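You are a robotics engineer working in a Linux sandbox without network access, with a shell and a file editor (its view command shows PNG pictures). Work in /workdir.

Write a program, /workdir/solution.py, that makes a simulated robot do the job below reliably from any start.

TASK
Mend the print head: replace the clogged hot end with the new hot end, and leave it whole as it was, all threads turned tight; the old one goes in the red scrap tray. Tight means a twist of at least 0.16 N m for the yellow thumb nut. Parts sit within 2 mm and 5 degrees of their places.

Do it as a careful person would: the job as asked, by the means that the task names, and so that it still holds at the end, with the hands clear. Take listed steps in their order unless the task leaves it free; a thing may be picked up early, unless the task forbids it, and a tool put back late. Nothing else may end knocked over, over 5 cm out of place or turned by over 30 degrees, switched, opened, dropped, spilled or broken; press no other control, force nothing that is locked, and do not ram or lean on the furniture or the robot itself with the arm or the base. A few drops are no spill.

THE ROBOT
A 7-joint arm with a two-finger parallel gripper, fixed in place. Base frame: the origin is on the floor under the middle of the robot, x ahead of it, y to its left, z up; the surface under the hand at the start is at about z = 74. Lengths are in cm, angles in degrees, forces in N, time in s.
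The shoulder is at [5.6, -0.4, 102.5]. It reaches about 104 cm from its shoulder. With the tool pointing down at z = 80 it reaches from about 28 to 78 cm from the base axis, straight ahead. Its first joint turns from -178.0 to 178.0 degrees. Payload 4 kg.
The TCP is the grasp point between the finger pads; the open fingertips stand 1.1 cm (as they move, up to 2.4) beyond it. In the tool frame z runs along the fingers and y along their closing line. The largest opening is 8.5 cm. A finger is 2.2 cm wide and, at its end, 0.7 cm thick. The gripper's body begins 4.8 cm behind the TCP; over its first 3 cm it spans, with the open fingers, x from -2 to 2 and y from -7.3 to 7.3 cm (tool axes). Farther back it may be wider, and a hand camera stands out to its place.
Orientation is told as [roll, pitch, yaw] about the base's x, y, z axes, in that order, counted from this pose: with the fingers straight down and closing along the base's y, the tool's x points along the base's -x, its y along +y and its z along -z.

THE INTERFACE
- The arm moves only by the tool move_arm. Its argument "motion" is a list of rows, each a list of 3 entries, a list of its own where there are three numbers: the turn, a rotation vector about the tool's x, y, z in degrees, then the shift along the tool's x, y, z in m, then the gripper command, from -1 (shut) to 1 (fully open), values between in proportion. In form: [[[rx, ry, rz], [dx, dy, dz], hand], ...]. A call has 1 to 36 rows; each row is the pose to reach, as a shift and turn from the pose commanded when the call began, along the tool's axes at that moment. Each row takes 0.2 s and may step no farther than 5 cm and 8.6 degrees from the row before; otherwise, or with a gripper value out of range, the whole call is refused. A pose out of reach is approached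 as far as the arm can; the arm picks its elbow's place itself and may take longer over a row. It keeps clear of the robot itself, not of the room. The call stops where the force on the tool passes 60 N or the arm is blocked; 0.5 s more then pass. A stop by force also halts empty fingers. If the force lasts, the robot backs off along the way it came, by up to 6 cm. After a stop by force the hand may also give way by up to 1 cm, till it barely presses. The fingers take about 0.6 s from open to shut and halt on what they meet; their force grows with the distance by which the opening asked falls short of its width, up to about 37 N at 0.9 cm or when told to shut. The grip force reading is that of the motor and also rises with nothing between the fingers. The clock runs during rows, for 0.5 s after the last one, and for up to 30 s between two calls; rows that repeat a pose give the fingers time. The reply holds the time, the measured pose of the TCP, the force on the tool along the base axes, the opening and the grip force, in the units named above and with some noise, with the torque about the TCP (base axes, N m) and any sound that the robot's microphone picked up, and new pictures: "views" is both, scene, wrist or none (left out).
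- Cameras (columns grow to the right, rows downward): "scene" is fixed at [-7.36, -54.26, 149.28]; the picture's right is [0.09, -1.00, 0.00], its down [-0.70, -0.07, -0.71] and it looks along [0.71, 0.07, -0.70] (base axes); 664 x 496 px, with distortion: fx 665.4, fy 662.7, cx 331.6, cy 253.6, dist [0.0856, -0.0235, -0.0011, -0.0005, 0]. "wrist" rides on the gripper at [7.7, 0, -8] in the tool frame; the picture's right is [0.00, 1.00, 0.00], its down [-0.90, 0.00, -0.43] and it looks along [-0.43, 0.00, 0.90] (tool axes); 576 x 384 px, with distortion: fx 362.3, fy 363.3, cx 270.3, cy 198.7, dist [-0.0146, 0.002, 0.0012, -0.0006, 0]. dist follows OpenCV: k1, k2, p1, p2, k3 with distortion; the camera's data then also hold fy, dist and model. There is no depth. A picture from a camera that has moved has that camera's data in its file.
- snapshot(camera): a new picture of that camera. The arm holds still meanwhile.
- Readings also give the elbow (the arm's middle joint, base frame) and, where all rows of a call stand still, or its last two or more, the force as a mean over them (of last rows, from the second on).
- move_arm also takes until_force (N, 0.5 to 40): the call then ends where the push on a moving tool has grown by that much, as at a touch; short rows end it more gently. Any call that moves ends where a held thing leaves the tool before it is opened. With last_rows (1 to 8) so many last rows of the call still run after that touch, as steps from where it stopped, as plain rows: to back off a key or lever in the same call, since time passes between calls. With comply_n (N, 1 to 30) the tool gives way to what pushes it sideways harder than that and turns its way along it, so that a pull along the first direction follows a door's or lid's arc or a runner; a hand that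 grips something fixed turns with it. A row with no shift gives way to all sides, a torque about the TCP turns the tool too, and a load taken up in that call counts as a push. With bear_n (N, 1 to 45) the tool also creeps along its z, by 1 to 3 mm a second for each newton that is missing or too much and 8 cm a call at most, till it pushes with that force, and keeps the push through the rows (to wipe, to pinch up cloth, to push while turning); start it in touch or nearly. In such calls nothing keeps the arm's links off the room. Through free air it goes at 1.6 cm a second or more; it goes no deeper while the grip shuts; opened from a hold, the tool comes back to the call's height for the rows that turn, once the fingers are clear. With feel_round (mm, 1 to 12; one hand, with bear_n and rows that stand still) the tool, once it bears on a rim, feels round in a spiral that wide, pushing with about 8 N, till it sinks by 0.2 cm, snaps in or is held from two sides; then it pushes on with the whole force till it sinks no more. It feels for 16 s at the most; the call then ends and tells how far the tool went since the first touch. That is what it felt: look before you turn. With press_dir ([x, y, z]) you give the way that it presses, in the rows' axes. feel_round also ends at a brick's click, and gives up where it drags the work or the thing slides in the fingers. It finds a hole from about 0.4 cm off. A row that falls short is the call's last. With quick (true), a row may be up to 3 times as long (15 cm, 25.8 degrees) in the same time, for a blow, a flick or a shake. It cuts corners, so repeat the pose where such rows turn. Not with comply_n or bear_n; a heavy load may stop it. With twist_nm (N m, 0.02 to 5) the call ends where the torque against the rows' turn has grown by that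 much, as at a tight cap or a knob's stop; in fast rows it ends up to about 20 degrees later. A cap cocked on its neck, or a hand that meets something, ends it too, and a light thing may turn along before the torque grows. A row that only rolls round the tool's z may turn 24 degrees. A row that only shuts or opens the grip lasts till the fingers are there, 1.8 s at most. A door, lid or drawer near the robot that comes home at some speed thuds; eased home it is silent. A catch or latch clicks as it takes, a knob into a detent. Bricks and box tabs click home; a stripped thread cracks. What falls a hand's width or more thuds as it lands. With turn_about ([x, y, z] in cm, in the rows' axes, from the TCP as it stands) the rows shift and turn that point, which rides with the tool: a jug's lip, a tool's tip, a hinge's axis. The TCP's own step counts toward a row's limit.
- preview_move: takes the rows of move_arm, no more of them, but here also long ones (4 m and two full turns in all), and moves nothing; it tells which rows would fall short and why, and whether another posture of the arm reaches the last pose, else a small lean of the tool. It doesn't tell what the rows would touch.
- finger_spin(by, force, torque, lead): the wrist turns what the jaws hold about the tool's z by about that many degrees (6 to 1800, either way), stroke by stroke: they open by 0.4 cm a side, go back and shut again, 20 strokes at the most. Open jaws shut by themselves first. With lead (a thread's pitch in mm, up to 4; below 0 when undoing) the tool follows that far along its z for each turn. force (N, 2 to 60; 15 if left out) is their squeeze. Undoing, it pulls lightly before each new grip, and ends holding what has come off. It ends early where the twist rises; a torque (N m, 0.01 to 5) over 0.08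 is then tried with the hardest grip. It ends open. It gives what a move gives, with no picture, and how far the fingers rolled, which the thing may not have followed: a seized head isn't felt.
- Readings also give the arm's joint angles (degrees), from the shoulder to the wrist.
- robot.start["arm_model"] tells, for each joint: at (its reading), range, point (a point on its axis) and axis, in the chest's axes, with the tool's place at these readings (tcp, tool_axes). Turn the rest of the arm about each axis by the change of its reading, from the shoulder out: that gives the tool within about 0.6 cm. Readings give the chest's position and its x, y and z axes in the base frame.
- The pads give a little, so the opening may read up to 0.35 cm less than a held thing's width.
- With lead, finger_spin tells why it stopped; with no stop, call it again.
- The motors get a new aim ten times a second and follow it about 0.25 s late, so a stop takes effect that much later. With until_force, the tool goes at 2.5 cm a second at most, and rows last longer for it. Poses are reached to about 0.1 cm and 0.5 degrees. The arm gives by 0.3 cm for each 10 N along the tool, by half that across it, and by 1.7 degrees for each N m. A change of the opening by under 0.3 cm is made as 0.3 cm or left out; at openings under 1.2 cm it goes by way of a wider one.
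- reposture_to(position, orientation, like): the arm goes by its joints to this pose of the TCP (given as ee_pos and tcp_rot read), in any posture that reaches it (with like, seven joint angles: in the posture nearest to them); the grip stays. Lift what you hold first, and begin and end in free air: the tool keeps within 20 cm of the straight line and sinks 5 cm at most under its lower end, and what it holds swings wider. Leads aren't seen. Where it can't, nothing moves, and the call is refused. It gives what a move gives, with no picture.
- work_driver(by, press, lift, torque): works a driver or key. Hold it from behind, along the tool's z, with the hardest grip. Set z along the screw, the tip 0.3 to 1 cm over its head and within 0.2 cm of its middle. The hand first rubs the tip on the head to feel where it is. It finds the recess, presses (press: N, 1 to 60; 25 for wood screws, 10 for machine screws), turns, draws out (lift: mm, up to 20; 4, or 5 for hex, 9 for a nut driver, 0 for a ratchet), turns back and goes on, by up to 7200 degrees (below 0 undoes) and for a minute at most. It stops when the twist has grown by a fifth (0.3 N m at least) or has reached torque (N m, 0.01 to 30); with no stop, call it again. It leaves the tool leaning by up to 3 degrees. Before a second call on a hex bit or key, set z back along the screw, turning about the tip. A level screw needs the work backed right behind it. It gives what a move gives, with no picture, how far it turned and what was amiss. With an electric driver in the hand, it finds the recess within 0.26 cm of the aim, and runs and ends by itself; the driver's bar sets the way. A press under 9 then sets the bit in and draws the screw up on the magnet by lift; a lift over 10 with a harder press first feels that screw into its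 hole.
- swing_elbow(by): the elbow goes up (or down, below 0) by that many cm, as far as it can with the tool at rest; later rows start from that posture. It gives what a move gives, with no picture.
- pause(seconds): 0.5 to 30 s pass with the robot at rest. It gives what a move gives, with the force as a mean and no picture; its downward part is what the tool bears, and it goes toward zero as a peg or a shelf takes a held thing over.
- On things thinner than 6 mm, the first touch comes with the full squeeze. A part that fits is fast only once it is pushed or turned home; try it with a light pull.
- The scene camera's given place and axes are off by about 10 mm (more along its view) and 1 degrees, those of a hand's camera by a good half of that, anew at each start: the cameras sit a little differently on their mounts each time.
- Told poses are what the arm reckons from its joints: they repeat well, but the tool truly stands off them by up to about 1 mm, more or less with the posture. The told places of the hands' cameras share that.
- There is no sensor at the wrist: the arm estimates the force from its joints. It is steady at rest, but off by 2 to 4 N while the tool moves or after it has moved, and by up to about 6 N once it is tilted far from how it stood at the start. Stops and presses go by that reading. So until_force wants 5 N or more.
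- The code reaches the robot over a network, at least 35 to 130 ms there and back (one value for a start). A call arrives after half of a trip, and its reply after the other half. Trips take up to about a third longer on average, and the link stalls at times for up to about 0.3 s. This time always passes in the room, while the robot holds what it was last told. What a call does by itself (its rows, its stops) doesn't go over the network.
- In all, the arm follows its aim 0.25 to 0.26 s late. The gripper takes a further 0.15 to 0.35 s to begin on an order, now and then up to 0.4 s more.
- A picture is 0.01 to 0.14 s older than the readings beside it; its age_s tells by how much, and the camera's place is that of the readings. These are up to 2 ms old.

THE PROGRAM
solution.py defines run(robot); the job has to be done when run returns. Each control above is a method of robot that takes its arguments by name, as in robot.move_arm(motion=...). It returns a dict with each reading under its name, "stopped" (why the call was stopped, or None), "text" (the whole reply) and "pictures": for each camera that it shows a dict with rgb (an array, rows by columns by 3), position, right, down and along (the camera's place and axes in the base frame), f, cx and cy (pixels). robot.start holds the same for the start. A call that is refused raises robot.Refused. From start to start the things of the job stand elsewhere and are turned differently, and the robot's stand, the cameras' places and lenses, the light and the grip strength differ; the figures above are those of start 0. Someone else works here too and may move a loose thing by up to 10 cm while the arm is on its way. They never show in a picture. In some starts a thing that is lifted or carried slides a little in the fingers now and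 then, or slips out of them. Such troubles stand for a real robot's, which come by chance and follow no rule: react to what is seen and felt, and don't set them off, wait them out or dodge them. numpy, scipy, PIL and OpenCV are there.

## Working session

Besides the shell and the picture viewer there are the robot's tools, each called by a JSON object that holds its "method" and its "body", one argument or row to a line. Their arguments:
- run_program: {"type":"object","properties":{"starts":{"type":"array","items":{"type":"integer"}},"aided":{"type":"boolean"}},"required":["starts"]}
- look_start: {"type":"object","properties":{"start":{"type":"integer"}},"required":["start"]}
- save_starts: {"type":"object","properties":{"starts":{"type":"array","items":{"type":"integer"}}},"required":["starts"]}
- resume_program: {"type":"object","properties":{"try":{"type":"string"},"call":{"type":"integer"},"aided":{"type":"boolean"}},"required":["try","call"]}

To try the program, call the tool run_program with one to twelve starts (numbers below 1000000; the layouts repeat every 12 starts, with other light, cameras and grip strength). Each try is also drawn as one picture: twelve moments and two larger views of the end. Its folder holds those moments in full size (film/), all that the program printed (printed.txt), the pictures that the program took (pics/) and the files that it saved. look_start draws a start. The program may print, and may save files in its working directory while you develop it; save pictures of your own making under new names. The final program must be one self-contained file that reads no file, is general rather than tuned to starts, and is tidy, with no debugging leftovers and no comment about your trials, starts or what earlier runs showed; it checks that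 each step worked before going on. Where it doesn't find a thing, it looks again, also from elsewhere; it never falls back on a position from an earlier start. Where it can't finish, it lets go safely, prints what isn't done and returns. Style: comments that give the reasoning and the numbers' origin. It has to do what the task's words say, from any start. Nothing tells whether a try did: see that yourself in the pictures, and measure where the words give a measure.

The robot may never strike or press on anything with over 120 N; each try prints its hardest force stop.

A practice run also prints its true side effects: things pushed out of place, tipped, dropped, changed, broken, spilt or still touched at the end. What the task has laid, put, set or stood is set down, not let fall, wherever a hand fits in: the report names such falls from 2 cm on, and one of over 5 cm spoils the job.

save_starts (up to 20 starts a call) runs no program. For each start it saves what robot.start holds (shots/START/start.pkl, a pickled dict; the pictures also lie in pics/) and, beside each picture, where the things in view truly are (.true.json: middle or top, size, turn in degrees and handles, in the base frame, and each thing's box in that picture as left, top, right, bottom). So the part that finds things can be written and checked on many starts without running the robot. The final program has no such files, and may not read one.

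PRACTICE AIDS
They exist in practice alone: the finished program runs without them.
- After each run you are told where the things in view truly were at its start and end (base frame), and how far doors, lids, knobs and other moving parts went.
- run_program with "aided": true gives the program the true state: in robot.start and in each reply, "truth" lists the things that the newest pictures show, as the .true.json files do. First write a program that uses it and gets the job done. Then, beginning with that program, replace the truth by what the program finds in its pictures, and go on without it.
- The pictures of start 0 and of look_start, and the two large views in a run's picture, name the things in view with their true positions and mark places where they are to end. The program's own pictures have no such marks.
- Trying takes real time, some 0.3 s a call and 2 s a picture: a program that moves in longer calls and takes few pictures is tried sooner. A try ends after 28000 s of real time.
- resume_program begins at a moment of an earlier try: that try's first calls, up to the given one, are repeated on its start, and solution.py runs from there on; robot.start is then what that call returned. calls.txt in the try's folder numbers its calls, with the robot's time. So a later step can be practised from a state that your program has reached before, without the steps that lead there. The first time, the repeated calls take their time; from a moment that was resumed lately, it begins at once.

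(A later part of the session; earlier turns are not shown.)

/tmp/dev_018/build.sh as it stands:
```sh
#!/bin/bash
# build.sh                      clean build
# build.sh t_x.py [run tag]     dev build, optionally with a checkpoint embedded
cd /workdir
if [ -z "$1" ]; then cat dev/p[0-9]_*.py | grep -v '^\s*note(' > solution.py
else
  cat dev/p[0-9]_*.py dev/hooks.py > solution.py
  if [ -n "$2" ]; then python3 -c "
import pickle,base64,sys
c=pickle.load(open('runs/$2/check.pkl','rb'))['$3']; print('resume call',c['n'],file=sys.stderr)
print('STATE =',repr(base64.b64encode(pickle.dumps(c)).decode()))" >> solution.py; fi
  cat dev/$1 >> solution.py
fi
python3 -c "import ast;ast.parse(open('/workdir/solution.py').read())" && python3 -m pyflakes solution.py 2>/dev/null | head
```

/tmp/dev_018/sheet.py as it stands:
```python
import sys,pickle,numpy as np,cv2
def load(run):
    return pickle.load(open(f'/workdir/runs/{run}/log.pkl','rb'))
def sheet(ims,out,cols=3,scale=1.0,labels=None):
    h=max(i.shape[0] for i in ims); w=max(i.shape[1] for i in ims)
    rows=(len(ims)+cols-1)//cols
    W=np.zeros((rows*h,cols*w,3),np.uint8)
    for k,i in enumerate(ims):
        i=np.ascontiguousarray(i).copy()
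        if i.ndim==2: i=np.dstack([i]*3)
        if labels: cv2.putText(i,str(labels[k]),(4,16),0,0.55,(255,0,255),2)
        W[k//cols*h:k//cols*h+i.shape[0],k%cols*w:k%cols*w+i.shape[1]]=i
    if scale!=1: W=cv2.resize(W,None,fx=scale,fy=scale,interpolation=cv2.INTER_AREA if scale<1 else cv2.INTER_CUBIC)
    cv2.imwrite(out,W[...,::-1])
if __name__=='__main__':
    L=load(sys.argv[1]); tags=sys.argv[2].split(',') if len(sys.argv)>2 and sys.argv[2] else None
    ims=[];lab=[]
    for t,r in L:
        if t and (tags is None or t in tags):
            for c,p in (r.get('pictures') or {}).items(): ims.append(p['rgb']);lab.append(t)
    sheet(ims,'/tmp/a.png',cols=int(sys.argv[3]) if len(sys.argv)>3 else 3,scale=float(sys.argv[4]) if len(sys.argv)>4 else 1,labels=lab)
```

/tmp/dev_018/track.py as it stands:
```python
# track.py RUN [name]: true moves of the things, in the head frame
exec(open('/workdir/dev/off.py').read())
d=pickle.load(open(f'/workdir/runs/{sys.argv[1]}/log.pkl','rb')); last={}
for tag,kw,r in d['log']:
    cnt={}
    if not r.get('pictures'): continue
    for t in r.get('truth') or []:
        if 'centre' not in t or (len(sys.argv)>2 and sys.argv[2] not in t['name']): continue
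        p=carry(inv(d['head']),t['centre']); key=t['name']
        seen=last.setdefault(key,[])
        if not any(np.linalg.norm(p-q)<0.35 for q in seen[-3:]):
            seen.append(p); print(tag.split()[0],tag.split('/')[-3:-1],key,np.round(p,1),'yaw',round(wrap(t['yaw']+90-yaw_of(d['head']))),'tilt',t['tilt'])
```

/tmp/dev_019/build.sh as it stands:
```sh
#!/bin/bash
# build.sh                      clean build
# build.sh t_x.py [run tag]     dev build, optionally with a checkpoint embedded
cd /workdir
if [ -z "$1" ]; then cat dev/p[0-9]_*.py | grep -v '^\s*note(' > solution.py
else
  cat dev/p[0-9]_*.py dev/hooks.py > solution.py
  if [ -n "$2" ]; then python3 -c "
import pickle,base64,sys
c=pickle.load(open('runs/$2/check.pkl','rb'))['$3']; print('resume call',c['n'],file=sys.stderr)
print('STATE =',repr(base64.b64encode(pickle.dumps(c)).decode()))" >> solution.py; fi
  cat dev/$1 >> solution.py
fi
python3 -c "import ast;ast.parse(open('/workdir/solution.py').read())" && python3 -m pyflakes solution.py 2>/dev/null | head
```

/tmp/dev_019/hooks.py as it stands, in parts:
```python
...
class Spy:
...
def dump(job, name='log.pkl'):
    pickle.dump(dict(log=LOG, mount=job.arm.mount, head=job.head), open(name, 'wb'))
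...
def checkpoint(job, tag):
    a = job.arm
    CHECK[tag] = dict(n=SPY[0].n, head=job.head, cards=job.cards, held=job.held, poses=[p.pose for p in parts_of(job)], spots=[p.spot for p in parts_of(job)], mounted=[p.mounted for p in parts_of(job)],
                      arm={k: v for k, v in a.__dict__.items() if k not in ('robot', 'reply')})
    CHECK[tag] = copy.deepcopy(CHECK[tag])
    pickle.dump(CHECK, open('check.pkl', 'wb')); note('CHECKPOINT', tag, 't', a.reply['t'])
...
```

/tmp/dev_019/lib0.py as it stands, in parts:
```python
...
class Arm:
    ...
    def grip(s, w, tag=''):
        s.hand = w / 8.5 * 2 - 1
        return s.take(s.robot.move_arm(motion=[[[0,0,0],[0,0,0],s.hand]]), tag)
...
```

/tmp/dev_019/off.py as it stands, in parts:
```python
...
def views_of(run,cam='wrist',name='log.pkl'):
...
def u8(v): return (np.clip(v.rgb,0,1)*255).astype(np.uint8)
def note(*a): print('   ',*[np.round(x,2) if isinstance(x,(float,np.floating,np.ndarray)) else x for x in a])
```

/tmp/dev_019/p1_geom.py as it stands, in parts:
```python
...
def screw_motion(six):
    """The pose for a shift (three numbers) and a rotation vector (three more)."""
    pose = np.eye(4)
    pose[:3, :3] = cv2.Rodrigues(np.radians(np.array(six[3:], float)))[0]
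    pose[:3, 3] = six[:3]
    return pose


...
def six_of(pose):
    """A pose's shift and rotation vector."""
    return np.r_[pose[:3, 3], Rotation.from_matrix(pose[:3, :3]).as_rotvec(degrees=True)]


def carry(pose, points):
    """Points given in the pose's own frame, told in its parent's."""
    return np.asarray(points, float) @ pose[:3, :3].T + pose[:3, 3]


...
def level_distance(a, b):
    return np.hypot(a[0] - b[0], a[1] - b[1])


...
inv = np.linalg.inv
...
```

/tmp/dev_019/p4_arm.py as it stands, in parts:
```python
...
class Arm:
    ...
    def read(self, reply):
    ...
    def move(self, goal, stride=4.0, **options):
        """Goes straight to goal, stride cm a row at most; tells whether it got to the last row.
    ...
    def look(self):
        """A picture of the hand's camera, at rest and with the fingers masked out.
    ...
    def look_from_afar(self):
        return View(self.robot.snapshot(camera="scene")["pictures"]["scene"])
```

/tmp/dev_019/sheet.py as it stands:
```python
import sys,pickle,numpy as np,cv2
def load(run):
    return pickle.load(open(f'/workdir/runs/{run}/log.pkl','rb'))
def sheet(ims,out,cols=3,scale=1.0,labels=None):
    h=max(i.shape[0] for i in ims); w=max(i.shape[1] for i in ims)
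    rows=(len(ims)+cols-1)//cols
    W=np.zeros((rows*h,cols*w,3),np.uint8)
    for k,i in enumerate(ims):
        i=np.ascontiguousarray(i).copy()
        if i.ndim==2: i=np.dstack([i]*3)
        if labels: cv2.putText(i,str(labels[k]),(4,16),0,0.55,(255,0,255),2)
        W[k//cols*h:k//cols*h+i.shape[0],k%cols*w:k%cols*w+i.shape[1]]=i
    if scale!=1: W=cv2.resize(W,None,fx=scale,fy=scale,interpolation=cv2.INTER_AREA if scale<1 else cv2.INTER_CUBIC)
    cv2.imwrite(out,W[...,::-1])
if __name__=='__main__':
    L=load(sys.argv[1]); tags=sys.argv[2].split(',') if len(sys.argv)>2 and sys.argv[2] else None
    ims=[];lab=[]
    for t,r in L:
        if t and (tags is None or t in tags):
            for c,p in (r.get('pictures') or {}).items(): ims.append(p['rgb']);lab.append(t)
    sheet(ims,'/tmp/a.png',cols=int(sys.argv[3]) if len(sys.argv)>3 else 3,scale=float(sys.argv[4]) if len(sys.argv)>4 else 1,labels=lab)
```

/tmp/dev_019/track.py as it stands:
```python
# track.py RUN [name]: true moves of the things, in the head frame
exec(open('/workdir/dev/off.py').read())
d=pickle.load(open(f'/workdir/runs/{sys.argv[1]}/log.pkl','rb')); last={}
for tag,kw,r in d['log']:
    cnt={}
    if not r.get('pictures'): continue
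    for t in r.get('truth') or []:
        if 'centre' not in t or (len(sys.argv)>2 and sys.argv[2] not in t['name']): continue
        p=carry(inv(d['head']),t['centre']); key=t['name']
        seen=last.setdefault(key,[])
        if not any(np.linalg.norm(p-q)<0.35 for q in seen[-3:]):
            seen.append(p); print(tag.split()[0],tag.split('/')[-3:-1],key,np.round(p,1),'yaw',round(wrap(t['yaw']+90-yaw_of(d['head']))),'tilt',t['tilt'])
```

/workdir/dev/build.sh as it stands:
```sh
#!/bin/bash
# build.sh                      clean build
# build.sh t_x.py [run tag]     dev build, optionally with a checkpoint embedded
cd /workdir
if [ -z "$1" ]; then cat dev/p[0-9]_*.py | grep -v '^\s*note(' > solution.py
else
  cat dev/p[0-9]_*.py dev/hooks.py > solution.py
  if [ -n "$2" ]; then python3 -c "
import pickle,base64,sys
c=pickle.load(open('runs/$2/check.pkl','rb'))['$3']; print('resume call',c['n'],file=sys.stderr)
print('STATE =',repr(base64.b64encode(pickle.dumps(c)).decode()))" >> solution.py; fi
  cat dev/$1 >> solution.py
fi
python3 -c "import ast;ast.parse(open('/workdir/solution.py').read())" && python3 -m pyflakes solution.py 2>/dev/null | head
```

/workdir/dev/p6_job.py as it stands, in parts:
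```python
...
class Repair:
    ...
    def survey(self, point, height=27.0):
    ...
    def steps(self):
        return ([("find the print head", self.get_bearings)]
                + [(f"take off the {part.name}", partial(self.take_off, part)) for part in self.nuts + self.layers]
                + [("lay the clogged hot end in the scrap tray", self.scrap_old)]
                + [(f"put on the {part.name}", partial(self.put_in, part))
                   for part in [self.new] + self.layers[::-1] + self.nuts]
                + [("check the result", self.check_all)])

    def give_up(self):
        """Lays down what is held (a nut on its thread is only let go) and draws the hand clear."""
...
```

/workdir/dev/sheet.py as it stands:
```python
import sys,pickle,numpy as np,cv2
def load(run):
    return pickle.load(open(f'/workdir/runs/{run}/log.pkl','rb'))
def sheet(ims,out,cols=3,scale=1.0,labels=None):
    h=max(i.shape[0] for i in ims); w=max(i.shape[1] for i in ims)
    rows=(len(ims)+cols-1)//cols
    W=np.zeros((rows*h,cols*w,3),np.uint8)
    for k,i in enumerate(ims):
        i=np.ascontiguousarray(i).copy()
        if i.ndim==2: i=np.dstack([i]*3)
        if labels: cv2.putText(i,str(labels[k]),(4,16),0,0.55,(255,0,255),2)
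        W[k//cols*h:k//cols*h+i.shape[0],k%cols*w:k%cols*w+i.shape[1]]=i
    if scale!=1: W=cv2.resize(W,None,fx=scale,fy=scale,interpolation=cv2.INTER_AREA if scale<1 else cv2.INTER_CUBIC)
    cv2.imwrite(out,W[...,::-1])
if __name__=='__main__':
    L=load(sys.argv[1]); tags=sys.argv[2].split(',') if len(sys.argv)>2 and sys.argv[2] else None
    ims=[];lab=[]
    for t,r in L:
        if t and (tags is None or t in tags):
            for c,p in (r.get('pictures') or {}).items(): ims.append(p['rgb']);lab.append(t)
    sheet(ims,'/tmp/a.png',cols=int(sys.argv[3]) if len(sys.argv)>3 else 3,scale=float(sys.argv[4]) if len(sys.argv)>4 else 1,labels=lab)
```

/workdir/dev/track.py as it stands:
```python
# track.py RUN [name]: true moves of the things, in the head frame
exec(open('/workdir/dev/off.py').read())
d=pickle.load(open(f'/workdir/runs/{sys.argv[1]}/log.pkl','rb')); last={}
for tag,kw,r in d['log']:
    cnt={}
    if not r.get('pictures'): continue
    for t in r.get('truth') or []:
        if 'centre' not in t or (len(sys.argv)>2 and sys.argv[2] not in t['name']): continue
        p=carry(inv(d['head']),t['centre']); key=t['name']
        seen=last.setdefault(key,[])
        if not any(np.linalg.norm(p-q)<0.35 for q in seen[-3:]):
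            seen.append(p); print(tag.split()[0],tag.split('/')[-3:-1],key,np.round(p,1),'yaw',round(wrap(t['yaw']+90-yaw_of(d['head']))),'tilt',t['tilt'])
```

{"method": "run_program", "body": {
  "starts": [3,4,6,9],
  "aided": true
}}

```text
start 3: the program ran to its end; ended at 1166 s after 708 calls; force stops 0; side effects: none; picture: runs/019_start3/film.png
truly, at the start (base frame, cm): new hot end middle [26.2, -74.7, 75.4], turned -144.0 degrees; orange fan shroud middle [38.2, -59.4, 77.5], turned -135.0 degrees; black cooling fan middle [38.2, -59.4, 79.6], turned -135.0 degrees; teal fan grille middle [38.2, -59.4, 80.5], turned -135.0 degrees; yellow thumb nut middle [38.2, -56.6, 81.6], turned -135.0 degrees; yellow thumb nut middle [38.2, -62.2, 81.6], turned -135.0 degrees; clogged hot end middle [38.0, -59.2, 77.5], turned -135.0 degrees; red scrap tray top [61.5, -41.7, 74.4], turned -132.0 degrees
truly, at the end (base frame, cm): new hot end middle [38.0, -59.2, 77.5], turned -135.0 degrees; orange fan shroud middle [38.2, -59.4, 77.5], turned -135.0 degrees; black cooling fan middle [38.2, -59.4, 79.6], turned -135.0 degrees; teal fan grille middle [38.1, -59.4, 80.5], turned -135.0 degrees; yellow thumb nut middle [38.2, -56.6, 81.6], turned 153.0 degrees; yellow thumb nut middle [38.2, -62.2, 81.6], turned 56.0 degrees; clogged hot end middle [60.5, -41.7, 75.5], turned -131.0 degrees; spare part rest middle [32.8, -76.7, 75.0], turned -118.0 degrees; leaflet middle [59.4, -77.7, 87.3], turned -135.0 degrees; red scrap tray middle [61.5, -41.7, 75.4], turned -132.0 degrees
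done

start 4: the program ran to its end; ended at 1282 s after 770 calls; force stops 0; side effects: none; picture: runs/019_start4/film.png
truly, at the start (base frame, cm): new hot end middle [58.2, -31.3, 75.1], turned 164.0 degrees; orange fan shroud middle [69.0, -25.0, 77.5], turned -90.0 degrees; black cooling fan middle [69.0, -25.0, 79.6], turned -90.0 degrees; teal fan grille middle [69.0, -25.0, 80.5], turned -90.0 degrees; yellow thumb nut middle [67.0, -23.0, 81.6], turned -90.0 degrees; yellow thumb nut middle [71.0, -27.0, 81.6], turned -90.0 degrees; clogged hot end middle [68.7, -25.0, 77.5], turned -90.0 degrees; red scrap tray top [73.0, 4.0, 74.4], turned -87.0 degrees
truly, at the end (base frame, cm): new hot end middle [68.7, -25.0, 77.5], turned 90.0 degrees; orange fan shroud middle [69.0, -25.1, 77.5], turned -90.0 degrees; black cooling fan middle [69.0, -25.1, 79.6], turned -90.0 degrees; teal fan grille middle [69.0, -25.0, 80.5], turned -90.0 degrees; yellow thumb nut middle [67.0, -23.0, 81.6], turned -121.0 degrees; yellow thumb nut middle [71.0, -27.0, 81.6], turned -128.0 degrees; clogged hot end middle [72.2, 4.6, 75.5], turned -87.0 degrees; red scrap tray top [73.0, 4.0, 74.4], turned -87.0 degrees; leaflet middle [92.1, -30.6, 87.3], turned -101.0 degrees; spare part rest middle [69.0, -48.0, 75.0], turned -90.0 degrees; red scrap tray middle [73.0, 4.0, 75.4], turned -87.0 degrees
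done

start 6: the program ran to its end; ended at 1203 s after 702 calls; force stops 0; side effects: none; picture: runs/019_start6/film.png
truly, at the start (base frame, cm): new hot end middle [16.4, -70.1, 75.1], turned 75.0 degrees; orange fan shroud middle [38.2, -59.4, 77.5], turned -135.0 degrees; black cooling fan middle [38.2, -59.4, 79.6], turned -135.0 degrees; teal fan grille middle [38.2, -59.4, 80.5], turned -135.0 degrees; yellow thumb nut middle [38.2, -56.6, 81.6], turned -135.0 degrees; yellow thumb nut middle [38.2, -62.2, 81.6], turned -135.0 degrees; clogged hot end middle [38.0, -59.2, 77.5], turned -135.0 degrees; red scrap tray top [61.5, -41.7, 74.4], turned -132.0 degrees
truly, at the end (base frame, cm): new hot end middle [38.0, -59.1, 77.5], turned -135.0 degrees; orange fan shroud middle [38.2, -59.3, 77.5], turned -135.0 degrees; black cooling fan middle [38.1, -59.4, 79.6], turned -135.0 degrees; teal fan grille middle [38.2, -59.4, 80.5], turned -135.0 degrees; yellow thumb nut middle [38.2, -56.6, 81.6], turned 122.0 degrees; yellow thumb nut middle [38.2, -62.2, 81.6], turned 123.0 degrees; clogged hot end middle [60.5, -41.8, 75.5], turned -132.0 degrees; red scrap tray top [61.6, -41.7, 74.4], turned -132.0 degrees; leaflet middle [49.8, -84.2, 87.3], turned -127.0 degrees; spare part rest middle [18.0, -77.0, 75.0], turned -146.0 degrees; red scrap tray middle [61.6, -41.7, 75.4], turned -132.0 degrees
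done

start 9: the program ran to its end; ended at 1259 s after 788 calls; force stops 0; side effects: none; picture: runs/019_start9/film.png
truly, at the start (base frame, cm): new hot end middle [67.7, -34.6, 75.1], turned 127.0 degrees; orange fan shroud middle [69.0, 0.0, 77.5], turned -90.0 degrees; black cooling fan middle [69.0, 0.0, 79.6], turned -90.0 degrees; teal fan grille middle [69.0, 0.0, 80.5], turned -90.0 degrees; yellow thumb nut middle [67.0, 2.0, 81.6], turned -90.0 degrees; yellow thumb nut middle [71.0, -2.0, 81.6], turned -90.0 degrees; clogged hot end middle [68.7, 0.0, 77.5], turned -90.0 degrees; red scrap tray top [73.0, 29.0, 74.4], turned -87.0 degrees
truly, at the end (base frame, cm): new hot end middle [68.7, 0.0, 77.5], turned -90.0 degrees; orange fan shroud middle [69.0, 0.0, 77.5], turned -90.0 degrees; black cooling fan middle [69.1, 0.0, 79.6], turned -90.0 degrees; teal fan grille middle [69.0, 0.0, 80.5], turned -90.0 degrees; yellow thumb nut middle [67.0, 2.0, 81.6], turned 171.0 degrees; yellow thumb nut middle [71.0, -2.0, 81.6], turned -152.0 degrees; clogged hot end middle [72.2, 28.2, 75.5], turned -87.0 degrees; red scrap tray top [73.0, 29.0, 74.4], turned -87.0 degrees; spare part rest middle [69.9, -27.7, 75.0], turned -86.0 degrees; leaflet middle [98.2, 7.5, 87.3], turned -83.0 degrees; red scrap tray middle [73.0, 29.0, 75.4], turned -87.0 degrees
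done
```

```bash
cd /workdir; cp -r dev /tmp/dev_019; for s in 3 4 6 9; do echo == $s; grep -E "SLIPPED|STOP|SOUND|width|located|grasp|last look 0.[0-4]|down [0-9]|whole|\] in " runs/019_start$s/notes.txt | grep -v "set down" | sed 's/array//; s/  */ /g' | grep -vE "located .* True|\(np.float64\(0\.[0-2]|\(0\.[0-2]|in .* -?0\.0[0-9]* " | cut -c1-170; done
```

```text
== 3
[317] located new hot end False [ 2.631 -19.341 1.478 -2.644 -14.877 -12.013] 15.083
[317] grasp new hot end (np.float64(0.3), ([-0., -0., -0., -0., 0., -0.]), 3.5, 15, 18) 186
[331] down 77.55 [-0.067 -0.019 0.312 -0.122 -0.042 0.132]
[342] located new hot end False [ 2.501 -19.373 1.942 -4.06 -25.882 -13.632] 26.135
[342] grasp new hot end (np.float64(1.66), ([ 1.6, -0. , -0.1, -0. , -15. , -0. ]), 3.5, 26, 9) 186
[455] last look 0.118 [-0.072 0.02 0. 0. 0. -0.559]
[614] STOP ['put_in', 'screw_on', 'spin_tight'] the twist at the wrist rose to the torque asked for
[699] STOP ['put_in', 'screw_on', 'spin_tight'] the twist at the wrist rose to the torque asked for
[708] whole [ 0.011 0.06 0.048 0.044 -0.236 0.056]
== 4
[242] STOP ['glide', 'move', 'send'] stopped in row 4: the held thing left the tool; the commanded pose is now the measured one
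[242] SLIPPED cooling fan [-17.949 -7.975 5.766]
[679] STOP ['put_in', 'screw_on', 'spin_tight'] the twist at the wrist rose to the torque asked for
[761] STOP ['put_in', 'screw_on', 'spin_tight'] the twist at the wrist rose to the torque asked for
[770] whole [-0.003 -0.001 0.03 0.056 0.492 0.008]
== 6
[322] grasp new hot end (np.float64(0.73), ([ 0. , 0. , -0.2, -0. , -0. , -0. ]), 3.5, 12, -113) 410
[337] down 77.3 [ 0.023 -0.005 0.193 0. 0.067 -0.317]
[572] STOP ['put_in', 'screw_on', 'spin_tight'] the twist at the wrist rose to the torque asked for
[693] STOP ['put_in', 'screw_on', 'spin_tight'] the twist at the wrist rose to the torque asked for
[702] whole [ 0.021 -0.025 0.004 -0.434 0.259 0.015]
== 9
[687] STOP ['put_in', 'screw_on', 'spin_tight'] the twist at the wrist rose to the torque asked for
[777] STOP ['put_in', 'screw_on', 'spin_tight'] the twist at the wrist rose to the torque asked for
[788] whole [-0.015 0.001 0.019 0.153 0.28 -0.013]
```

```bash
cd /workdir && cat > dev/t_drop.py <<'E'
def run(robot):
    robot = Spy(robot); job = Repair(robot); arm = job.arm
    rng = np.random.default_rng(int(abs(robot.start['ee_pos'][0] * 100 + robot.start['pictures']['wrist']['f'] * 1000)) + SEED)
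    due = [False]; move = Arm.move
    def dropping(s, goal, stride=4.0, **kw):
        if due[0] and job.held is not None and level_distance(goal[:3, 3], s.aim[:3, 3]) > 5:
            due[0] = False
            outbound = level_distance(s.aim[:3, 3], job.head[:3, 3]) < 5
            share = rng.uniform(0, 1) if rng.random() < 0.5 else (rng.uniform(0, .35) if outbound else rng.uniform(.6, 1))
            def at(f):
                p = s0 @ screw_motion(six_of(inv(s0) @ goal) * [0, 0, 0, f, f, f]); p[:3, 3] = s0[:3, 3] + (goal - s0)[:3, 3] * f; return p
            s0 = s.aim.copy(); move(s, at(share), stride)
            was = s.opening; s.opening = min(s.width + 1.5, 8.5)
            move(s, at(share + 2.5 / level_distance(goal[:3, 3], s0[:3, 3])), 0.9); s.grip(was)
            note('INJECTED', job.part.name)
            raise Slipped
        return move(s, goal, stride, **kw)
    Arm.move = dropping
    try:
        for n, (name, step) in enumerate(job.steps()):
            due[0] = 0 < n < 13
            step(); note(name); checkpoint(job, f's{n}')
        print('done')
    except Exception as e:
        print(name, repr(e)); note('FAILED', traceback.format_exc())
        arm.look(); arm.look_from_afar()
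        if job.head is not None:
            job.give_up(); job.survey(carry(job.head, [-8, 0, 0]))
    finally: dump(job)
SEED = 0
E
dev/build.sh t_drop.py
```

```text
(no output)
```

{"method": "run_program", "body": {
  "starts": [0,1,2,3,5,7,8,10,11,12],
  "aided": true
}}

```text
start 0: the program ran to its end; ended at 2267 s after 1648 calls; force stops 0; side effects: none; picture: runs/020_start0/film.png
truly, at the start (base frame, cm): new hot end middle [40.7, -71.4, 75.1], turned -115.0 degrees; orange fan shroud middle [45.3, -52.3, 77.5], turned -135.0 degrees; black cooling fan middle [45.3, -52.3, 79.6], turned -135.0 degrees; teal fan grille middle [45.3, -52.3, 80.5], turned -135.0 degrees; yellow thumb nut middle [45.3, -49.5, 81.6], turned -135.0 degrees; yellow thumb nut middle [45.3, -55.2, 81.6], turned -135.0 degrees; clogged hot end middle [45.0, -52.1, 77.5], turned -135.0 degrees; red scrap tray top [68.6, -34.6, 74.4], turned -132.0 degrees
truly, at the end (base frame, cm): new hot end middle [45.0, -52.1, 77.5], turned -135.0 degrees; orange fan shroud middle [37.3, -33.5, 75.5], turned -45.0 degrees; black cooling fan middle [32.0, -49.1, 74.5], turned -138.0 degrees; teal fan grille middle [44.4, -38.8, 74.4], turned 176.0 degrees; yellow thumb nut middle [33.3, -40.3, 74.7], turned 66.0 degrees; yellow thumb nut middle [46.7, -67.8, 74.7], turned 158.0 degrees; clogged hot end middle [67.3, -35.0, 75.5], turned -132.0 degrees; red scrap tray top [68.6, -34.6, 74.4], turned -132.0 degrees; spare part rest middle [29.0, -68.6, 75.0], turned -135.0 degrees; red scrap tray middle [68.6, -34.6, 75.4], turned -132.0 degrees; leaflet middle [65.1, -72.4, 87.3], turned -137.0 degrees
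put on the fan shroud Trouble("the fan shroud won't go into its place")

start 1: the program ran to its end; ended at 974 s after 615 calls; force stops 0; side effects: none; picture: runs/020_start1/film.png
truly, at the start (base frame, cm): new hot end middle [76.4, -30.3, 75.1], turned 49.0 degrees; orange fan shroud middle [69.0, -15.0, 77.5], turned -90.0 degrees; black cooling fan middle [69.0, -15.0, 79.6], turned -90.0 degrees; teal fan grille middle [69.0, -15.0, 80.5], turned -90.0 degrees; yellow thumb nut middle [67.0, -13.0, 81.6], turned -90.0 degrees; yellow thumb nut middle [71.0, -17.0, 81.6], turned -90.0 degrees; clogged hot end middle [68.7, -15.0, 77.5], turned -90.0 degrees; red scrap tray top [73.0, 14.0, 74.4], turned -87.0 degrees
truly, at the end (base frame, cm): 
put on the new hot end Trouble("the new hot end wasn't found")

start 2: the program ran to its end; ended at 2134 s after 1372 calls; force stops 0; side effects: none; picture: runs/020_start2/film.png
truly, at the start (base frame, cm): new hot end middle [47.0, -65.6, 75.1], turned -61.0 degrees; orange fan shroud middle [38.2, -59.4, 77.5], turned -135.0 degrees; black cooling fan middle [38.2, -59.4, 79.6], turned -135.0 degrees; teal fan grille middle [38.2, -59.4, 80.5], turned -135.0 degrees; yellow thumb nut middle [38.2, -56.6, 81.6], turned -135.0 degrees; yellow thumb nut middle [38.2, -62.2, 81.6], turned -135.0 degrees; clogged hot end middle [38.0, -59.2, 77.5], turned -135.0 degrees; red scrap tray top [61.5, -41.7, 74.4], turned -132.0 degrees; spare part rest middle [21.9, -75.7, 75.0], turned -135.0 degrees
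truly, at the end (base frame, cm): new hot end middle [38.0, -59.2, 77.5], turned 45.0 degrees; orange fan shroud middle [38.2, -59.4, 77.5], turned -135.0 degrees; black cooling fan middle [38.2, -59.4, 79.6], turned 135.0 degrees; teal fan grille middle [38.2, -59.4, 80.5], turned -135.0 degrees; yellow thumb nut middle [38.2, -56.6, 81.6], turned 20.0 degrees; yellow thumb nut middle [38.2, -62.2, 81.6], turned -80.0 degrees; clogged hot end middle [60.8, -41.1, 75.5], turned -132.0 degrees; spare part rest middle [21.9, -75.7, 75.0], turned -135.0 degrees; leaflet middle [63.8, -69.3, 87.3], turned -138.0 degrees; red scrap tray middle [61.5, -41.7, 75.4], turned -132.0 degrees
done

start 3: the program ran to its end; ended at 987 s after 647 calls; force stops 0; side effects: none; picture: runs/020_start3/film.png
truly, at the start (base frame, cm): new hot end middle [26.2, -74.7, 75.4], turned -144.0 degrees; orange fan shroud middle [38.2, -59.4, 77.5], turned -135.0 degrees; black cooling fan middle [38.2, -59.4, 79.6], turned -135.0 degrees; teal fan grille middle [38.2, -59.4, 80.5], turned -135.0 degrees; yellow thumb nut middle [38.2, -56.6, 81.6], turned -135.0 degrees; yellow thumb nut middle [38.2, -62.2, 81.6], turned -135.0 degrees; clogged hot end middle [38.0, -59.2, 77.5], turned -135.0 degrees; red scrap tray top [61.5, -41.7, 74.4], turned -132.0 degrees
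truly, at the end (base frame, cm): new hot end middle [37.9, -59.2, 77.5], turned -135.0 degrees; orange fan shroud middle [29.3, -49.3, 76.5], turned 112.0 degrees; black cooling fan middle [34.9, -48.4, 74.5], turned -97.0 degrees; teal fan grille middle [19.0, -54.0, 74.4], turned -144.0 degrees; yellow thumb nut middle [32.9, -52.5, 74.7], turned 54.0 degrees; yellow thumb nut middle [28.9, -45.3, 75.1], turned 79.0 degrees; clogged hot end middle [60.4, -41.6, 75.5], turned -132.0 degrees; red scrap tray top [61.6, -41.7, 74.4], turned -132.0 degrees; spare part rest middle [32.8, -76.6, 75.0], turned -118.0 degrees; red scrap tray middle [61.6, -41.7, 75.4], turned -132.0 degrees; leaflet middle [59.4, -77.7, 87.3], turned -135.0 degrees
put on the fan shroud Trouble("the fan shroud wasn't found")

start 5: the program ran to its end; ended at 932 s after 592 calls; force stops 0; side effects: none; picture: runs/020_start5/film.png
truly, at the start (base frame, cm): new hot end middle [54.1, -28.8, 75.1], turned -127.0 degrees; orange fan shroud middle [69.0, -15.0, 77.5], turned -90.0 degrees; black cooling fan middle [69.0, -15.0, 79.6], turned -90.0 degrees; teal fan grille middle [69.0, -15.0, 80.5], turned -90.0 degrees; yellow thumb nut middle [67.0, -13.0, 81.6], turned -90.0 degrees; yellow thumb nut middle [71.0, -17.0, 81.6], turned -90.0 degrees; clogged hot end middle [68.7, -15.0, 77.5], turned -90.0 degrees; red scrap tray top [73.0, 14.0, 74.4], turned -87.0 degrees; red scrap tray middle [73.0, 14.0, 75.4], turned -87.0 degrees
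truly, at the end (base frame, cm): new hot end middle [54.1, -28.8, 75.1], turned -127.0 degrees; orange fan shroud middle [64.0, -22.9, 77.5], turned 103.0 degrees; black cooling fan middle [44.0, -21.3, 74.5], turned -180.0 degrees; teal fan grille middle [59.4, -18.4, 74.4], turned 109.0 degrees; yellow thumb nut middle [50.5, -19.3, 74.7], turned 36.0 degrees; yellow thumb nut middle [53.4, -9.0, 74.7], turned -2.0 degrees; clogged hot end middle [68.7, -15.1, 77.5], turned -90.0 degrees; red scrap tray top [73.0, 14.0, 74.4], turned -87.0 degrees; spare part rest middle [62.0, -28.8, 75.0], turned -65.0 degrees; red scrap tray middle [73.0, 14.0, 75.4], turned -87.0 degrees; leaflet middle [94.3, -25.6, 87.3], turned -87.0 degrees
take off the fan shroud Trouble('the hand has no room to take the fan shroud')

start 7: the program ran to its end; ended at 1336 s after 863 calls; force stops 0; side effects: none; picture: runs/020_start7/film.png
truly, at the start (base frame, cm): new hot end middle [60.3, -12.8, 75.1], turned 99.0 degrees; orange fan shroud middle [69.0, -5.0, 77.5], turned -90.0 degrees; black cooling fan middle [69.0, -5.0, 79.6], turned -90.0 degrees; teal fan grille middle [69.0, -5.0, 80.5], turned -90.0 degrees; yellow thumb nut middle [67.0, -3.0, 81.6], turned -90.0 degrees; yellow thumb nut middle [71.0, -7.0, 81.6], turned -90.0 degrees; clogged hot end middle [68.7, -5.0, 77.5], turned -90.0 degrees; spare part rest middle [69.0, -28.0, 75.0], turned -90.0 degrees
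truly, at the end (base frame, cm): new hot end middle [68.7, -5.0, 77.5], turned 91.0 degrees; orange fan shroud middle [69.0, -5.0, 77.5], turned -90.0 degrees; black cooling fan middle [56.9, -2.1, 75.0], turned 139.0 degrees; teal fan grille middle [53.7, 1.4, 74.4], turned -91.0 degrees; yellow thumb nut middle [47.7, -2.0, 74.7], turned 83.0 degrees; yellow thumb nut middle [49.2, -8.9, 74.7], turned -68.0 degrees; clogged hot end middle [72.1, 23.8, 75.5], turned 93.0 degrees; spare part rest middle [69.0, -28.0, 75.0], turned -90.0 degrees; red scrap tray middle [73.0, 24.0, 75.4], turned -87.0 degrees; leaflet middle [93.9, -14.9, 87.3], turned -88.0 degrees
put on the cooling fan Trouble("the cooling fan wasn't found")

start 8: the program ran to its end; ended at 1021 s after 648 calls; force stops 0; side effects: none; picture: runs/020_start8/film.png
truly, at the start (base frame, cm): new hot end middle [70.0, -6.7, 75.3], turned 154.0 degrees; orange fan shroud middle [69.0, -15.0, 77.5], turned -90.0 degrees; black cooling fan middle [69.0, -15.0, 79.6], turned -90.0 degrees; teal fan grille middle [69.0, -15.0, 80.5], turned -90.0 degrees; yellow thumb nut middle [67.0, -13.0, 81.6], turned -90.0 degrees; yellow thumb nut middle [71.0, -17.0, 81.6], turned -90.0 degrees; clogged hot end middle [68.7, -15.0, 77.5], turned -90.0 degrees; red scrap tray top [73.0, 14.0, 74.4], turned -87.0 degrees
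truly, at the end (base frame, cm): new hot end middle [57.6, 5.5, 75.1], turned -45.0 degrees; orange fan shroud middle [55.5, -22.1, 75.5], turned 67.0 degrees; black cooling fan middle [40.1, -25.1, 74.5], turned -179.0 degrees; teal fan grille middle [58.7, -11.2, 74.4], turned -144.0 degrees; yellow thumb nut middle [52.5, -0.5, 74.7], turned -93.0 degrees; yellow thumb nut middle [55.5, -15.3, 74.7], turned 42.0 degrees; clogged hot end middle [69.9, 5.7, 75.1], turned -83.0 degrees; spare part rest middle [69.0, -38.0, 75.0], turned -90.0 degrees; red scrap tray middle [73.0, 14.0, 75.4], turned -87.0 degrees; leaflet middle [96.5, -7.0, 87.3], turned -97.0 degrees
lay the clogged hot end in the scrap tray Trouble("the clogged hot end wasn't found")

start 10: the program ran to its end; ended at 760 s after 450 calls; force stops 0; side effects: none; picture: runs/020_start10/film.png
truly, at the start (base frame, cm): new hot end middle [66.0, 8.7, 75.1], turned 108.0 degrees; orange fan shroud middle [74.0, 0.0, 77.5], turned -90.0 degrees; black cooling fan middle [74.0, 0.0, 79.6], turned -90.0 degrees; teal fan grille middle [74.0, 0.0, 80.5], turned -90.0 degrees; yellow thumb nut middle [72.0, 2.0, 81.6], turned -90.0 degrees; yellow thumb nut middle [76.0, -2.0, 81.6], turned -90.0 degrees; clogged hot end middle [73.7, 0.0, 77.5], turned -90.0 degrees; red scrap tray top [78.0, 29.0, 74.4], turned -87.0 degrees
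truly, at the end (base frame, cm): new hot end middle [66.0, 8.7, 75.1], turned 108.0 degrees; orange fan shroud middle [74.0, 0.0, 77.5], turned -90.0 degrees; black cooling fan middle [61.9, 2.8, 74.9], turned -110.0 degrees; teal fan grille middle [63.8, -2.6, 74.4], turned -77.0 degrees; yellow thumb nut middle [57.4, 0.2, 74.7], turned 40.0 degrees; yellow thumb nut middle [51.1, -0.1, 74.7], turned 112.0 degrees; clogged hot end middle [73.7, 0.0, 77.5], turned -88.0 degrees; red scrap tray top [78.0, 29.0, 74.4], turned -87.0 degrees; leaflet middle [91.7, -4.4, 87.3], turned -87.0 degrees; spare part rest middle [74.0, -23.0, 75.0], turned -90.0 degrees; red scrap tray middle [78.0, 29.0, 75.4], turned -87.0 degrees
take off the cooling fan Trouble("the cooling fan wasn't found")

start 11: the program ran to its end; ended at 694 s after 439 calls; force stops 0; side effects: none; picture: runs/020_start11/film.png
truly, at the start (base frame, cm): new hot end middle [63.1, -29.1, 75.1], turned -155.0 degrees; orange fan shroud middle [69.0, -15.0, 77.5], turned -90.0 degrees; black cooling fan middle [69.0, -15.0, 79.6], turned -90.0 degrees; teal fan grille middle [69.0, -15.0, 80.5], turned -90.0 degrees; yellow thumb nut middle [67.0, -13.0, 81.6], turned -90.0 degrees; yellow thumb nut middle [71.0, -17.0, 81.6], turned -90.0 degrees; clogged hot end middle [68.7, -15.0, 77.5], turned -90.0 degrees; red scrap tray top [73.0, 14.0, 74.4], turned -87.0 degrees
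truly, at the end (base frame, cm): new hot end middle [63.1, -29.1, 75.1], turned -155.0 degrees; orange fan shroud middle [69.0, -15.0, 77.5], turned -90.0 degrees; black cooling fan middle [58.0, -17.2, 75.3], turned -131.0 degrees; teal fan grille middle [59.6, -8.9, 74.4], turned -88.0 degrees; yellow thumb nut middle [58.5, -13.7, 74.7], turned 81.0 degrees; yellow thumb nut middle [47.0, -15.1, 74.7], turned -111.0 degrees; clogged hot end middle [68.7, -15.0, 77.5], turned -90.0 degrees; red scrap tray top [73.0, 14.0, 74.4], turned -87.0 degrees; spare part rest middle [69.0, -38.0, 75.0], turned -90.0 degrees; red scrap tray middle [73.0, 14.0, 75.4], turned -87.0 degrees; leaflet middle [96.4, -15.4, 87.3], turned -86.0 degrees
take off the cooling fan Trouble('the arm is stopped on its way')

start 12: the program ran to its end; ended at 717 s after 435 calls; force stops 0; side effects: none; picture: runs/020_start12/film.png
truly, at the start (base frame, cm): new hot end middle [40.7, -71.4, 75.1], turned -115.0 degrees; orange fan shroud middle [45.3, -52.3, 77.5], turned -135.0 degrees; black cooling fan middle [45.3, -52.3, 79.6], turned -135.0 degrees; teal fan grille middle [45.3, -52.3, 80.5], turned -135.0 degrees; yellow thumb nut middle [45.3, -49.5, 81.6], turned -135.0 degrees; yellow thumb nut middle [45.3, -55.2, 81.6], turned -135.0 degrees; clogged hot end middle [45.0, -52.1, 77.5], turned -135.0 degrees; red scrap tray top [68.6, -34.6, 74.4], turned -132.0 degrees; spare part rest middle [29.0, -68.6, 75.0], turned -135.0 degrees
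truly, at the end (base frame, cm): new hot end middle [40.7, -71.4, 75.1], turned -115.0 degrees; orange fan shroud middle [45.2, -52.3, 77.5], turned -135.0 degrees; black cooling fan middle [55.0, -22.6, 76.5], turned -136.0 degrees; teal fan grille middle [35.6, -43.0, 74.4], turned 110.0 degrees; yellow thumb nut middle [28.5, -54.1, 74.7], turned -72.0 degrees; yellow thumb nut middle [43.7, -35.5, 74.7], turned 1.0 degrees; clogged hot end middle [45.0, -52.1, 77.5], turned -135.0 degrees; red scrap tray top [68.6, -34.6, 74.4], turned -132.0 degrees; spare part rest middle [29.0, -68.6, 75.0], turned -135.0 degrees; red scrap tray middle [68.6, -34.6, 75.4], turned -132.0 degrees; leaflet middle [65.1, -72.4, 87.3], turned -137.0 degrees
take off the cooling fan Trouble('there is no room to lay the cooling fan down')
```

```bash
cd /workdir
cat > dev/n.sh <<'E'
#!/bin/bash
# n.sh RUN [tail n] [regex]: compact notes
grep -E "${3:-.}" /workdir/runs/$1/notes.txt | grep -vE "\] (pull|lean |CHECKPOINT|tray|spin)|^  |^Trace" | tail -${2:-20} | sed 's/array//g; s/np.float64//g; s/  */ /g; s/\(\.[0-9][0-9]\)[0-9]/\1/g' | cut -c1-${4:-140}
E
chmod +x dev/n.sh; cat > /tmp/e.py <<'E'
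exec(open('/workdir/dev/off.py').read())
ims=[];t=[]
for s in sys.argv[1:]:
    V,d=views_of(f'020_start{s}')
    inj=[int(l[1:l.index(']')]) for l in open(f'runs/020_start{s}/notes.txt') if 'INJECTED' in l][-1]
    E=[v for v in V if v.tag[0]!='s' and int(v.tag.split()[0])>inj and 'examine' in v.tag]
    v=E[1] if len(E)>1 else V[-1]
    ims.append(u8(v)); t.append(s+' '+v.tag.split()[0])
sheet(ims,'/tmp/a.png',3,1,t)
E
python3 /tmp/e.py 0 1 3 5 7 8 10 11 12; for s in 3 7 10; do echo == $s; dev/n.sh 020_start$s 9; done
```

```text
== 3
[563] last look 0.63 [-0.03 0.00 0. 0. 0. -0.00]
[565] down None [-0.03 -0.02 -0.02 -0.1 0.1 0.04]
[573] SOUND heard: thud
[574] INJECTED fan shroud
[574] SLIPPED fan shroud [-10.36 -1.71 13.48]
[576] on head fan shroud 0.12 [-0.08 -0.02 0.63 -0.07 -0.48 -0.96]
[578] on head fan shroud 0.08 [ 0.14 0.02 -0.04 -0.13 0.62 0.3 ]
[643] FAILED Traceback (most recent call last):
<run_path>.Trouble: the fan shroud wasn't found
== 7
[749] grasp cooling fan ((0.25), ([ 0., 0., -0., 0., 0., 0.]), 6.3, 0, -100) 34
[753] last look 1.0 [0.00 0.00 0. 0. 0. 0.02]
[761] down None [ 0.04 -0.00 -0.01 0. 0. 0.31]
[770] INJECTED cooling fan
[770] SLIPPED cooling fan [-2.65 0.97 13.51]
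[772] on head cooling fan 0.30 [ 0.00 -0.00 0.54 -0.24 0.83 0.13 ]
[774] on head cooling fan 0.23 [0.07 0.10 0.78 1.02 0.83 0.6 ]
[856] FAILED Traceback (most recent call last):
<run_path>.Trouble: the cooling fan wasn't found
== 10
[334] on head cooling fan 0.98 [-0.00 -0.00 -0.01 0.05 -0.00 -0.11]
[347] down None [ 0.00 0.00 -0.01 -0.1 -0. 0.07]
[355] INJECTED cooling fan
[355] SLIPPED cooling fan [-5.44 2.43 13.54]
[359] spot cooling fan (-19, -8) 0 0.0 0.0
[361] on head cooling fan 0.26 [-0.05 0.00 0.38 0.01 0.48 1.39]
[363] on head cooling fan 0.15 [-0.02 0.02 0.56 0.08 0.00 -2.99]
[443] FAILED Traceback (most recent call last):
<run_path>.Trouble: the cooling fan wasn't found
```

View /tmp/a.png

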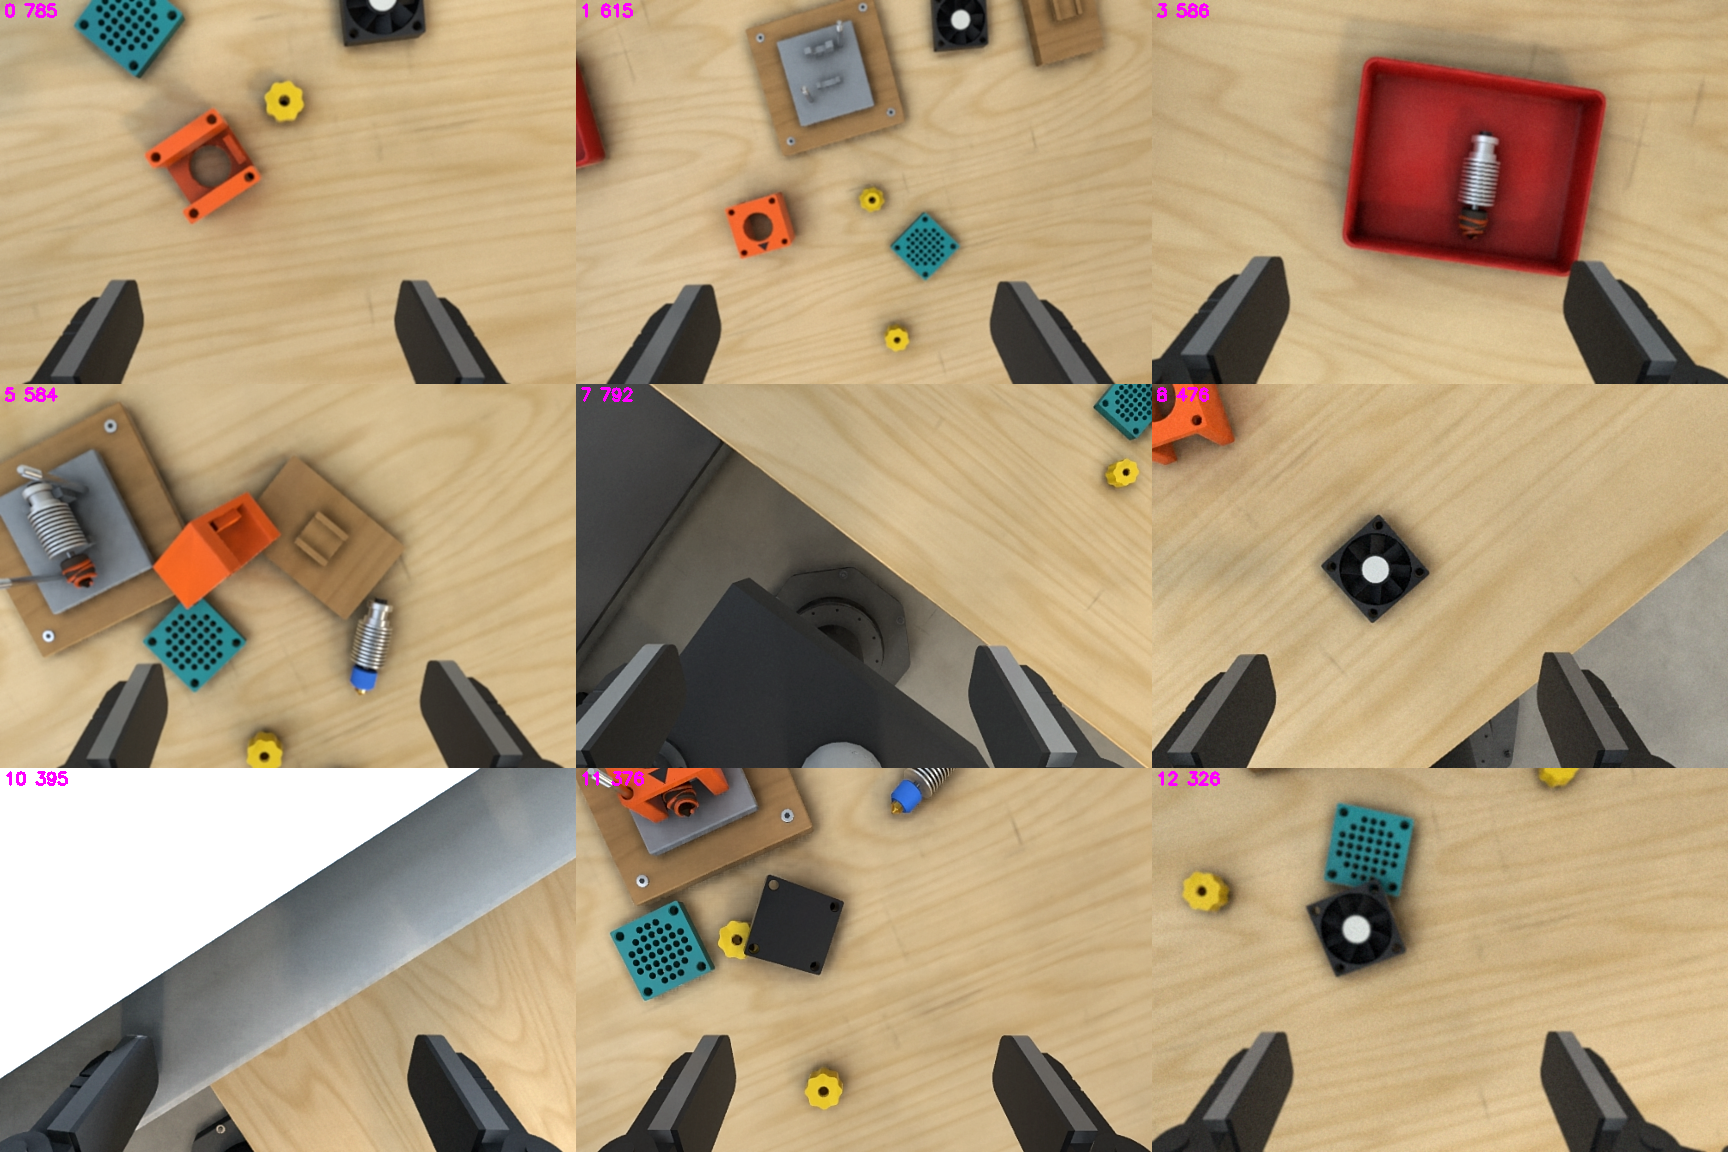

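```bash
cd /workdir && echo ==1; python3 dev/track.py 020_start1 "new hot" | tail -3 | cut -c1-130; dev/n.sh 020_start1 4 "SLIP|SOUND"; echo ==0; dev/n.sh 020_start0 400 "shroud" | awk -F'[][]' '$2>780 && $2<1010' | grep -v "hold\|on head" | head -24; echo ==5;  dev/n.sh 020_start5 5; echo ==11; dev/n.sh 020_start11 12; echo ==12; dev/n.sh 020_start12 12
```

```text
==1
start [] new hot end [  7.4 -15.3   1.1] yaw 139 tilt 0
[420] SLIPPED fan shroud [-3.20 2.73 13.48]
[488] SLIPPED clogged hot end [ 0.99 7.91 13.48]
[563] SLIPPED new hot end [-15.74 2.76 13.51]
[564] SOUND heard: thud
==0
[787] flat fan shroud 0.65 0.13 0.45
[787] located fan shroud True [-20.16 5.54 0. 0. 0. 23.11] 0.0
[787] grasp fan shroud ((0.07), ([ 0., 0., -0., 0., 0., 0.]), 6.3, 0, 28) 34
[811] flat fan shroud 0.65 0.15 0.45
[811] located fan shroud True [ -20.15 5.55 0. -0. -0. -156.85] 0.0
[811] grasp fan shroud ((1.16), ([ 0., -0., -0., 0., 0., -90.]), 6.3, 0, -62) 34
[814] spot fan shroud (-20, -8) 0 0.0 -0.0
[833] set down fan shroud -0.03
[848] flat fan shroud 0.65 0.07 0.15
[848] located fan shroud True [-20.00 -7.91 0. 0. 0. 179.72] 0.0
[848] grasp fan shroud ((1.05), ([ 0., 0., -0., -0., -0., -180.]), 6.3, 0, 21) 36
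[851] spot fan shroud (-19, 8) 0 0.0 -90.0
[875] flat fan shroud 0.66 0.07 0.15
[875] located fan shroud True [-20.00 -7.94 0. 0. 0. 179.72] 0.0
[875] grasp fan shroud ((1.17), ([ 0., 0., -0., -0., -0., -90.]), 6.3, 0, -69) 36
[878] spot fan shroud (-19, 8) 0 0.0 -0.0
[894] set down fan shroud 0.0
[909] flat fan shroud 0.66 0.11 0.05
[909] located fan shroud True [-18.97 8.03 0. 0. 0. 179.87 ] 0.0
[909] grasp fan shroud ((1.0), ([ 0., 0., -0., -0., -0., -180.]), 6.3, 0, 1) 36
[912] spot fan shroud (-20, -8) 0 0.0 -90.0
[938] flat fan shroud 0.64 0.07 -0.05
[938] located fan shroud True [-18.97 8.01 0. 0. 0. 89.84] 0.0
[938] grasp fan shroud ((0.23), ([-0., 0., -0., 0., 0., 0.]), 6.3, 0, 91) 36
==5
[586] flat fan shroud 0.10 -0.10 2.35
[586] hull fan shroud [0.37 0.77 1.15] [15.31 15.31 15.31]
[586] located fan shroud False [ -6.48 -8.21 3.53 -39.87 82.07 -21.80] 90.51
[586] FAILED Traceback (most recent call last):
<run_path>.Trouble: the hand has no room to take the fan shroud
==11
[367] on head cooling fan 0.25 [-0.04 -0.07 0.30 0.17 0.28 0.55]
[369] on head cooling fan 0.14 [-0.00 0.04 0.42 -0.2 0.06 -1.94]
[378] flat cooling fan 0.30 0.43 1.0
[378] hull cooling fan [0.57 0.87 1.47] [25.33 29.52 41.75]
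[378] located cooling fan False [-11.26 -2.59 1.30 31.97 -11.90 -39.67] 33.41
[378] grasp cooling fan ((0.61), ([ 0. , 0. , -0.1, 0. , 0. , 0. ]), 6.3, 33, -21) 32
[381] spot cooling fan (-18, 8) 0 0.0 0.0
[386] down None [-0.06 0.01 0.17 0.31 0.21 0.22]
[397] width 4.56 5.0
[431] STOP ['dropping', 'move', 'send'] stopped in row 1: the arm was blocked (hand on something outside); the commanded pose is now the mea
[434] FAILED Traceback (most recent call last):
<run_path>.Trouble: the arm is stopped on its way
==12
[392] hull cooling fan [1.87 2.74 5.19] [97.92 98.10 98.80]
[392] located cooling fan False [-26.10 14.97 2.43 89.91 -4.62 -4.62] 90.0
[392] grasp cooling fan ((2.9), ([ 0.4, -0. , 1.6, 97.5, -97.5, -45.5]), 6.3, 40, 75) 4
[397] spot cooling fan (-14, 28) 90 -40.0 -180.0
[402] down None [ 0.00 0.02 -0.00 -0.17 0.1 -0.08]
[412] set down cooling fan -0.01
[424] flat cooling fan 0.22 0.07 3.7
[424] hull cooling fan [2.10 2.91 5.64] [106.75 107.70 109.28]
[424] located cooling fan False [-14.19 27.47 2.44 2.89 125.94 125.94] 90.0
[424] grasp cooling fan ((1.88), ([-0.4, 0. , 1. , 39. , 39. , 83.7]), 6.3, 40, 66) 12
[431] FAILED Traceback (most recent call last):
<run_path>.Trouble: there is no room to lay the cooling fan down
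```

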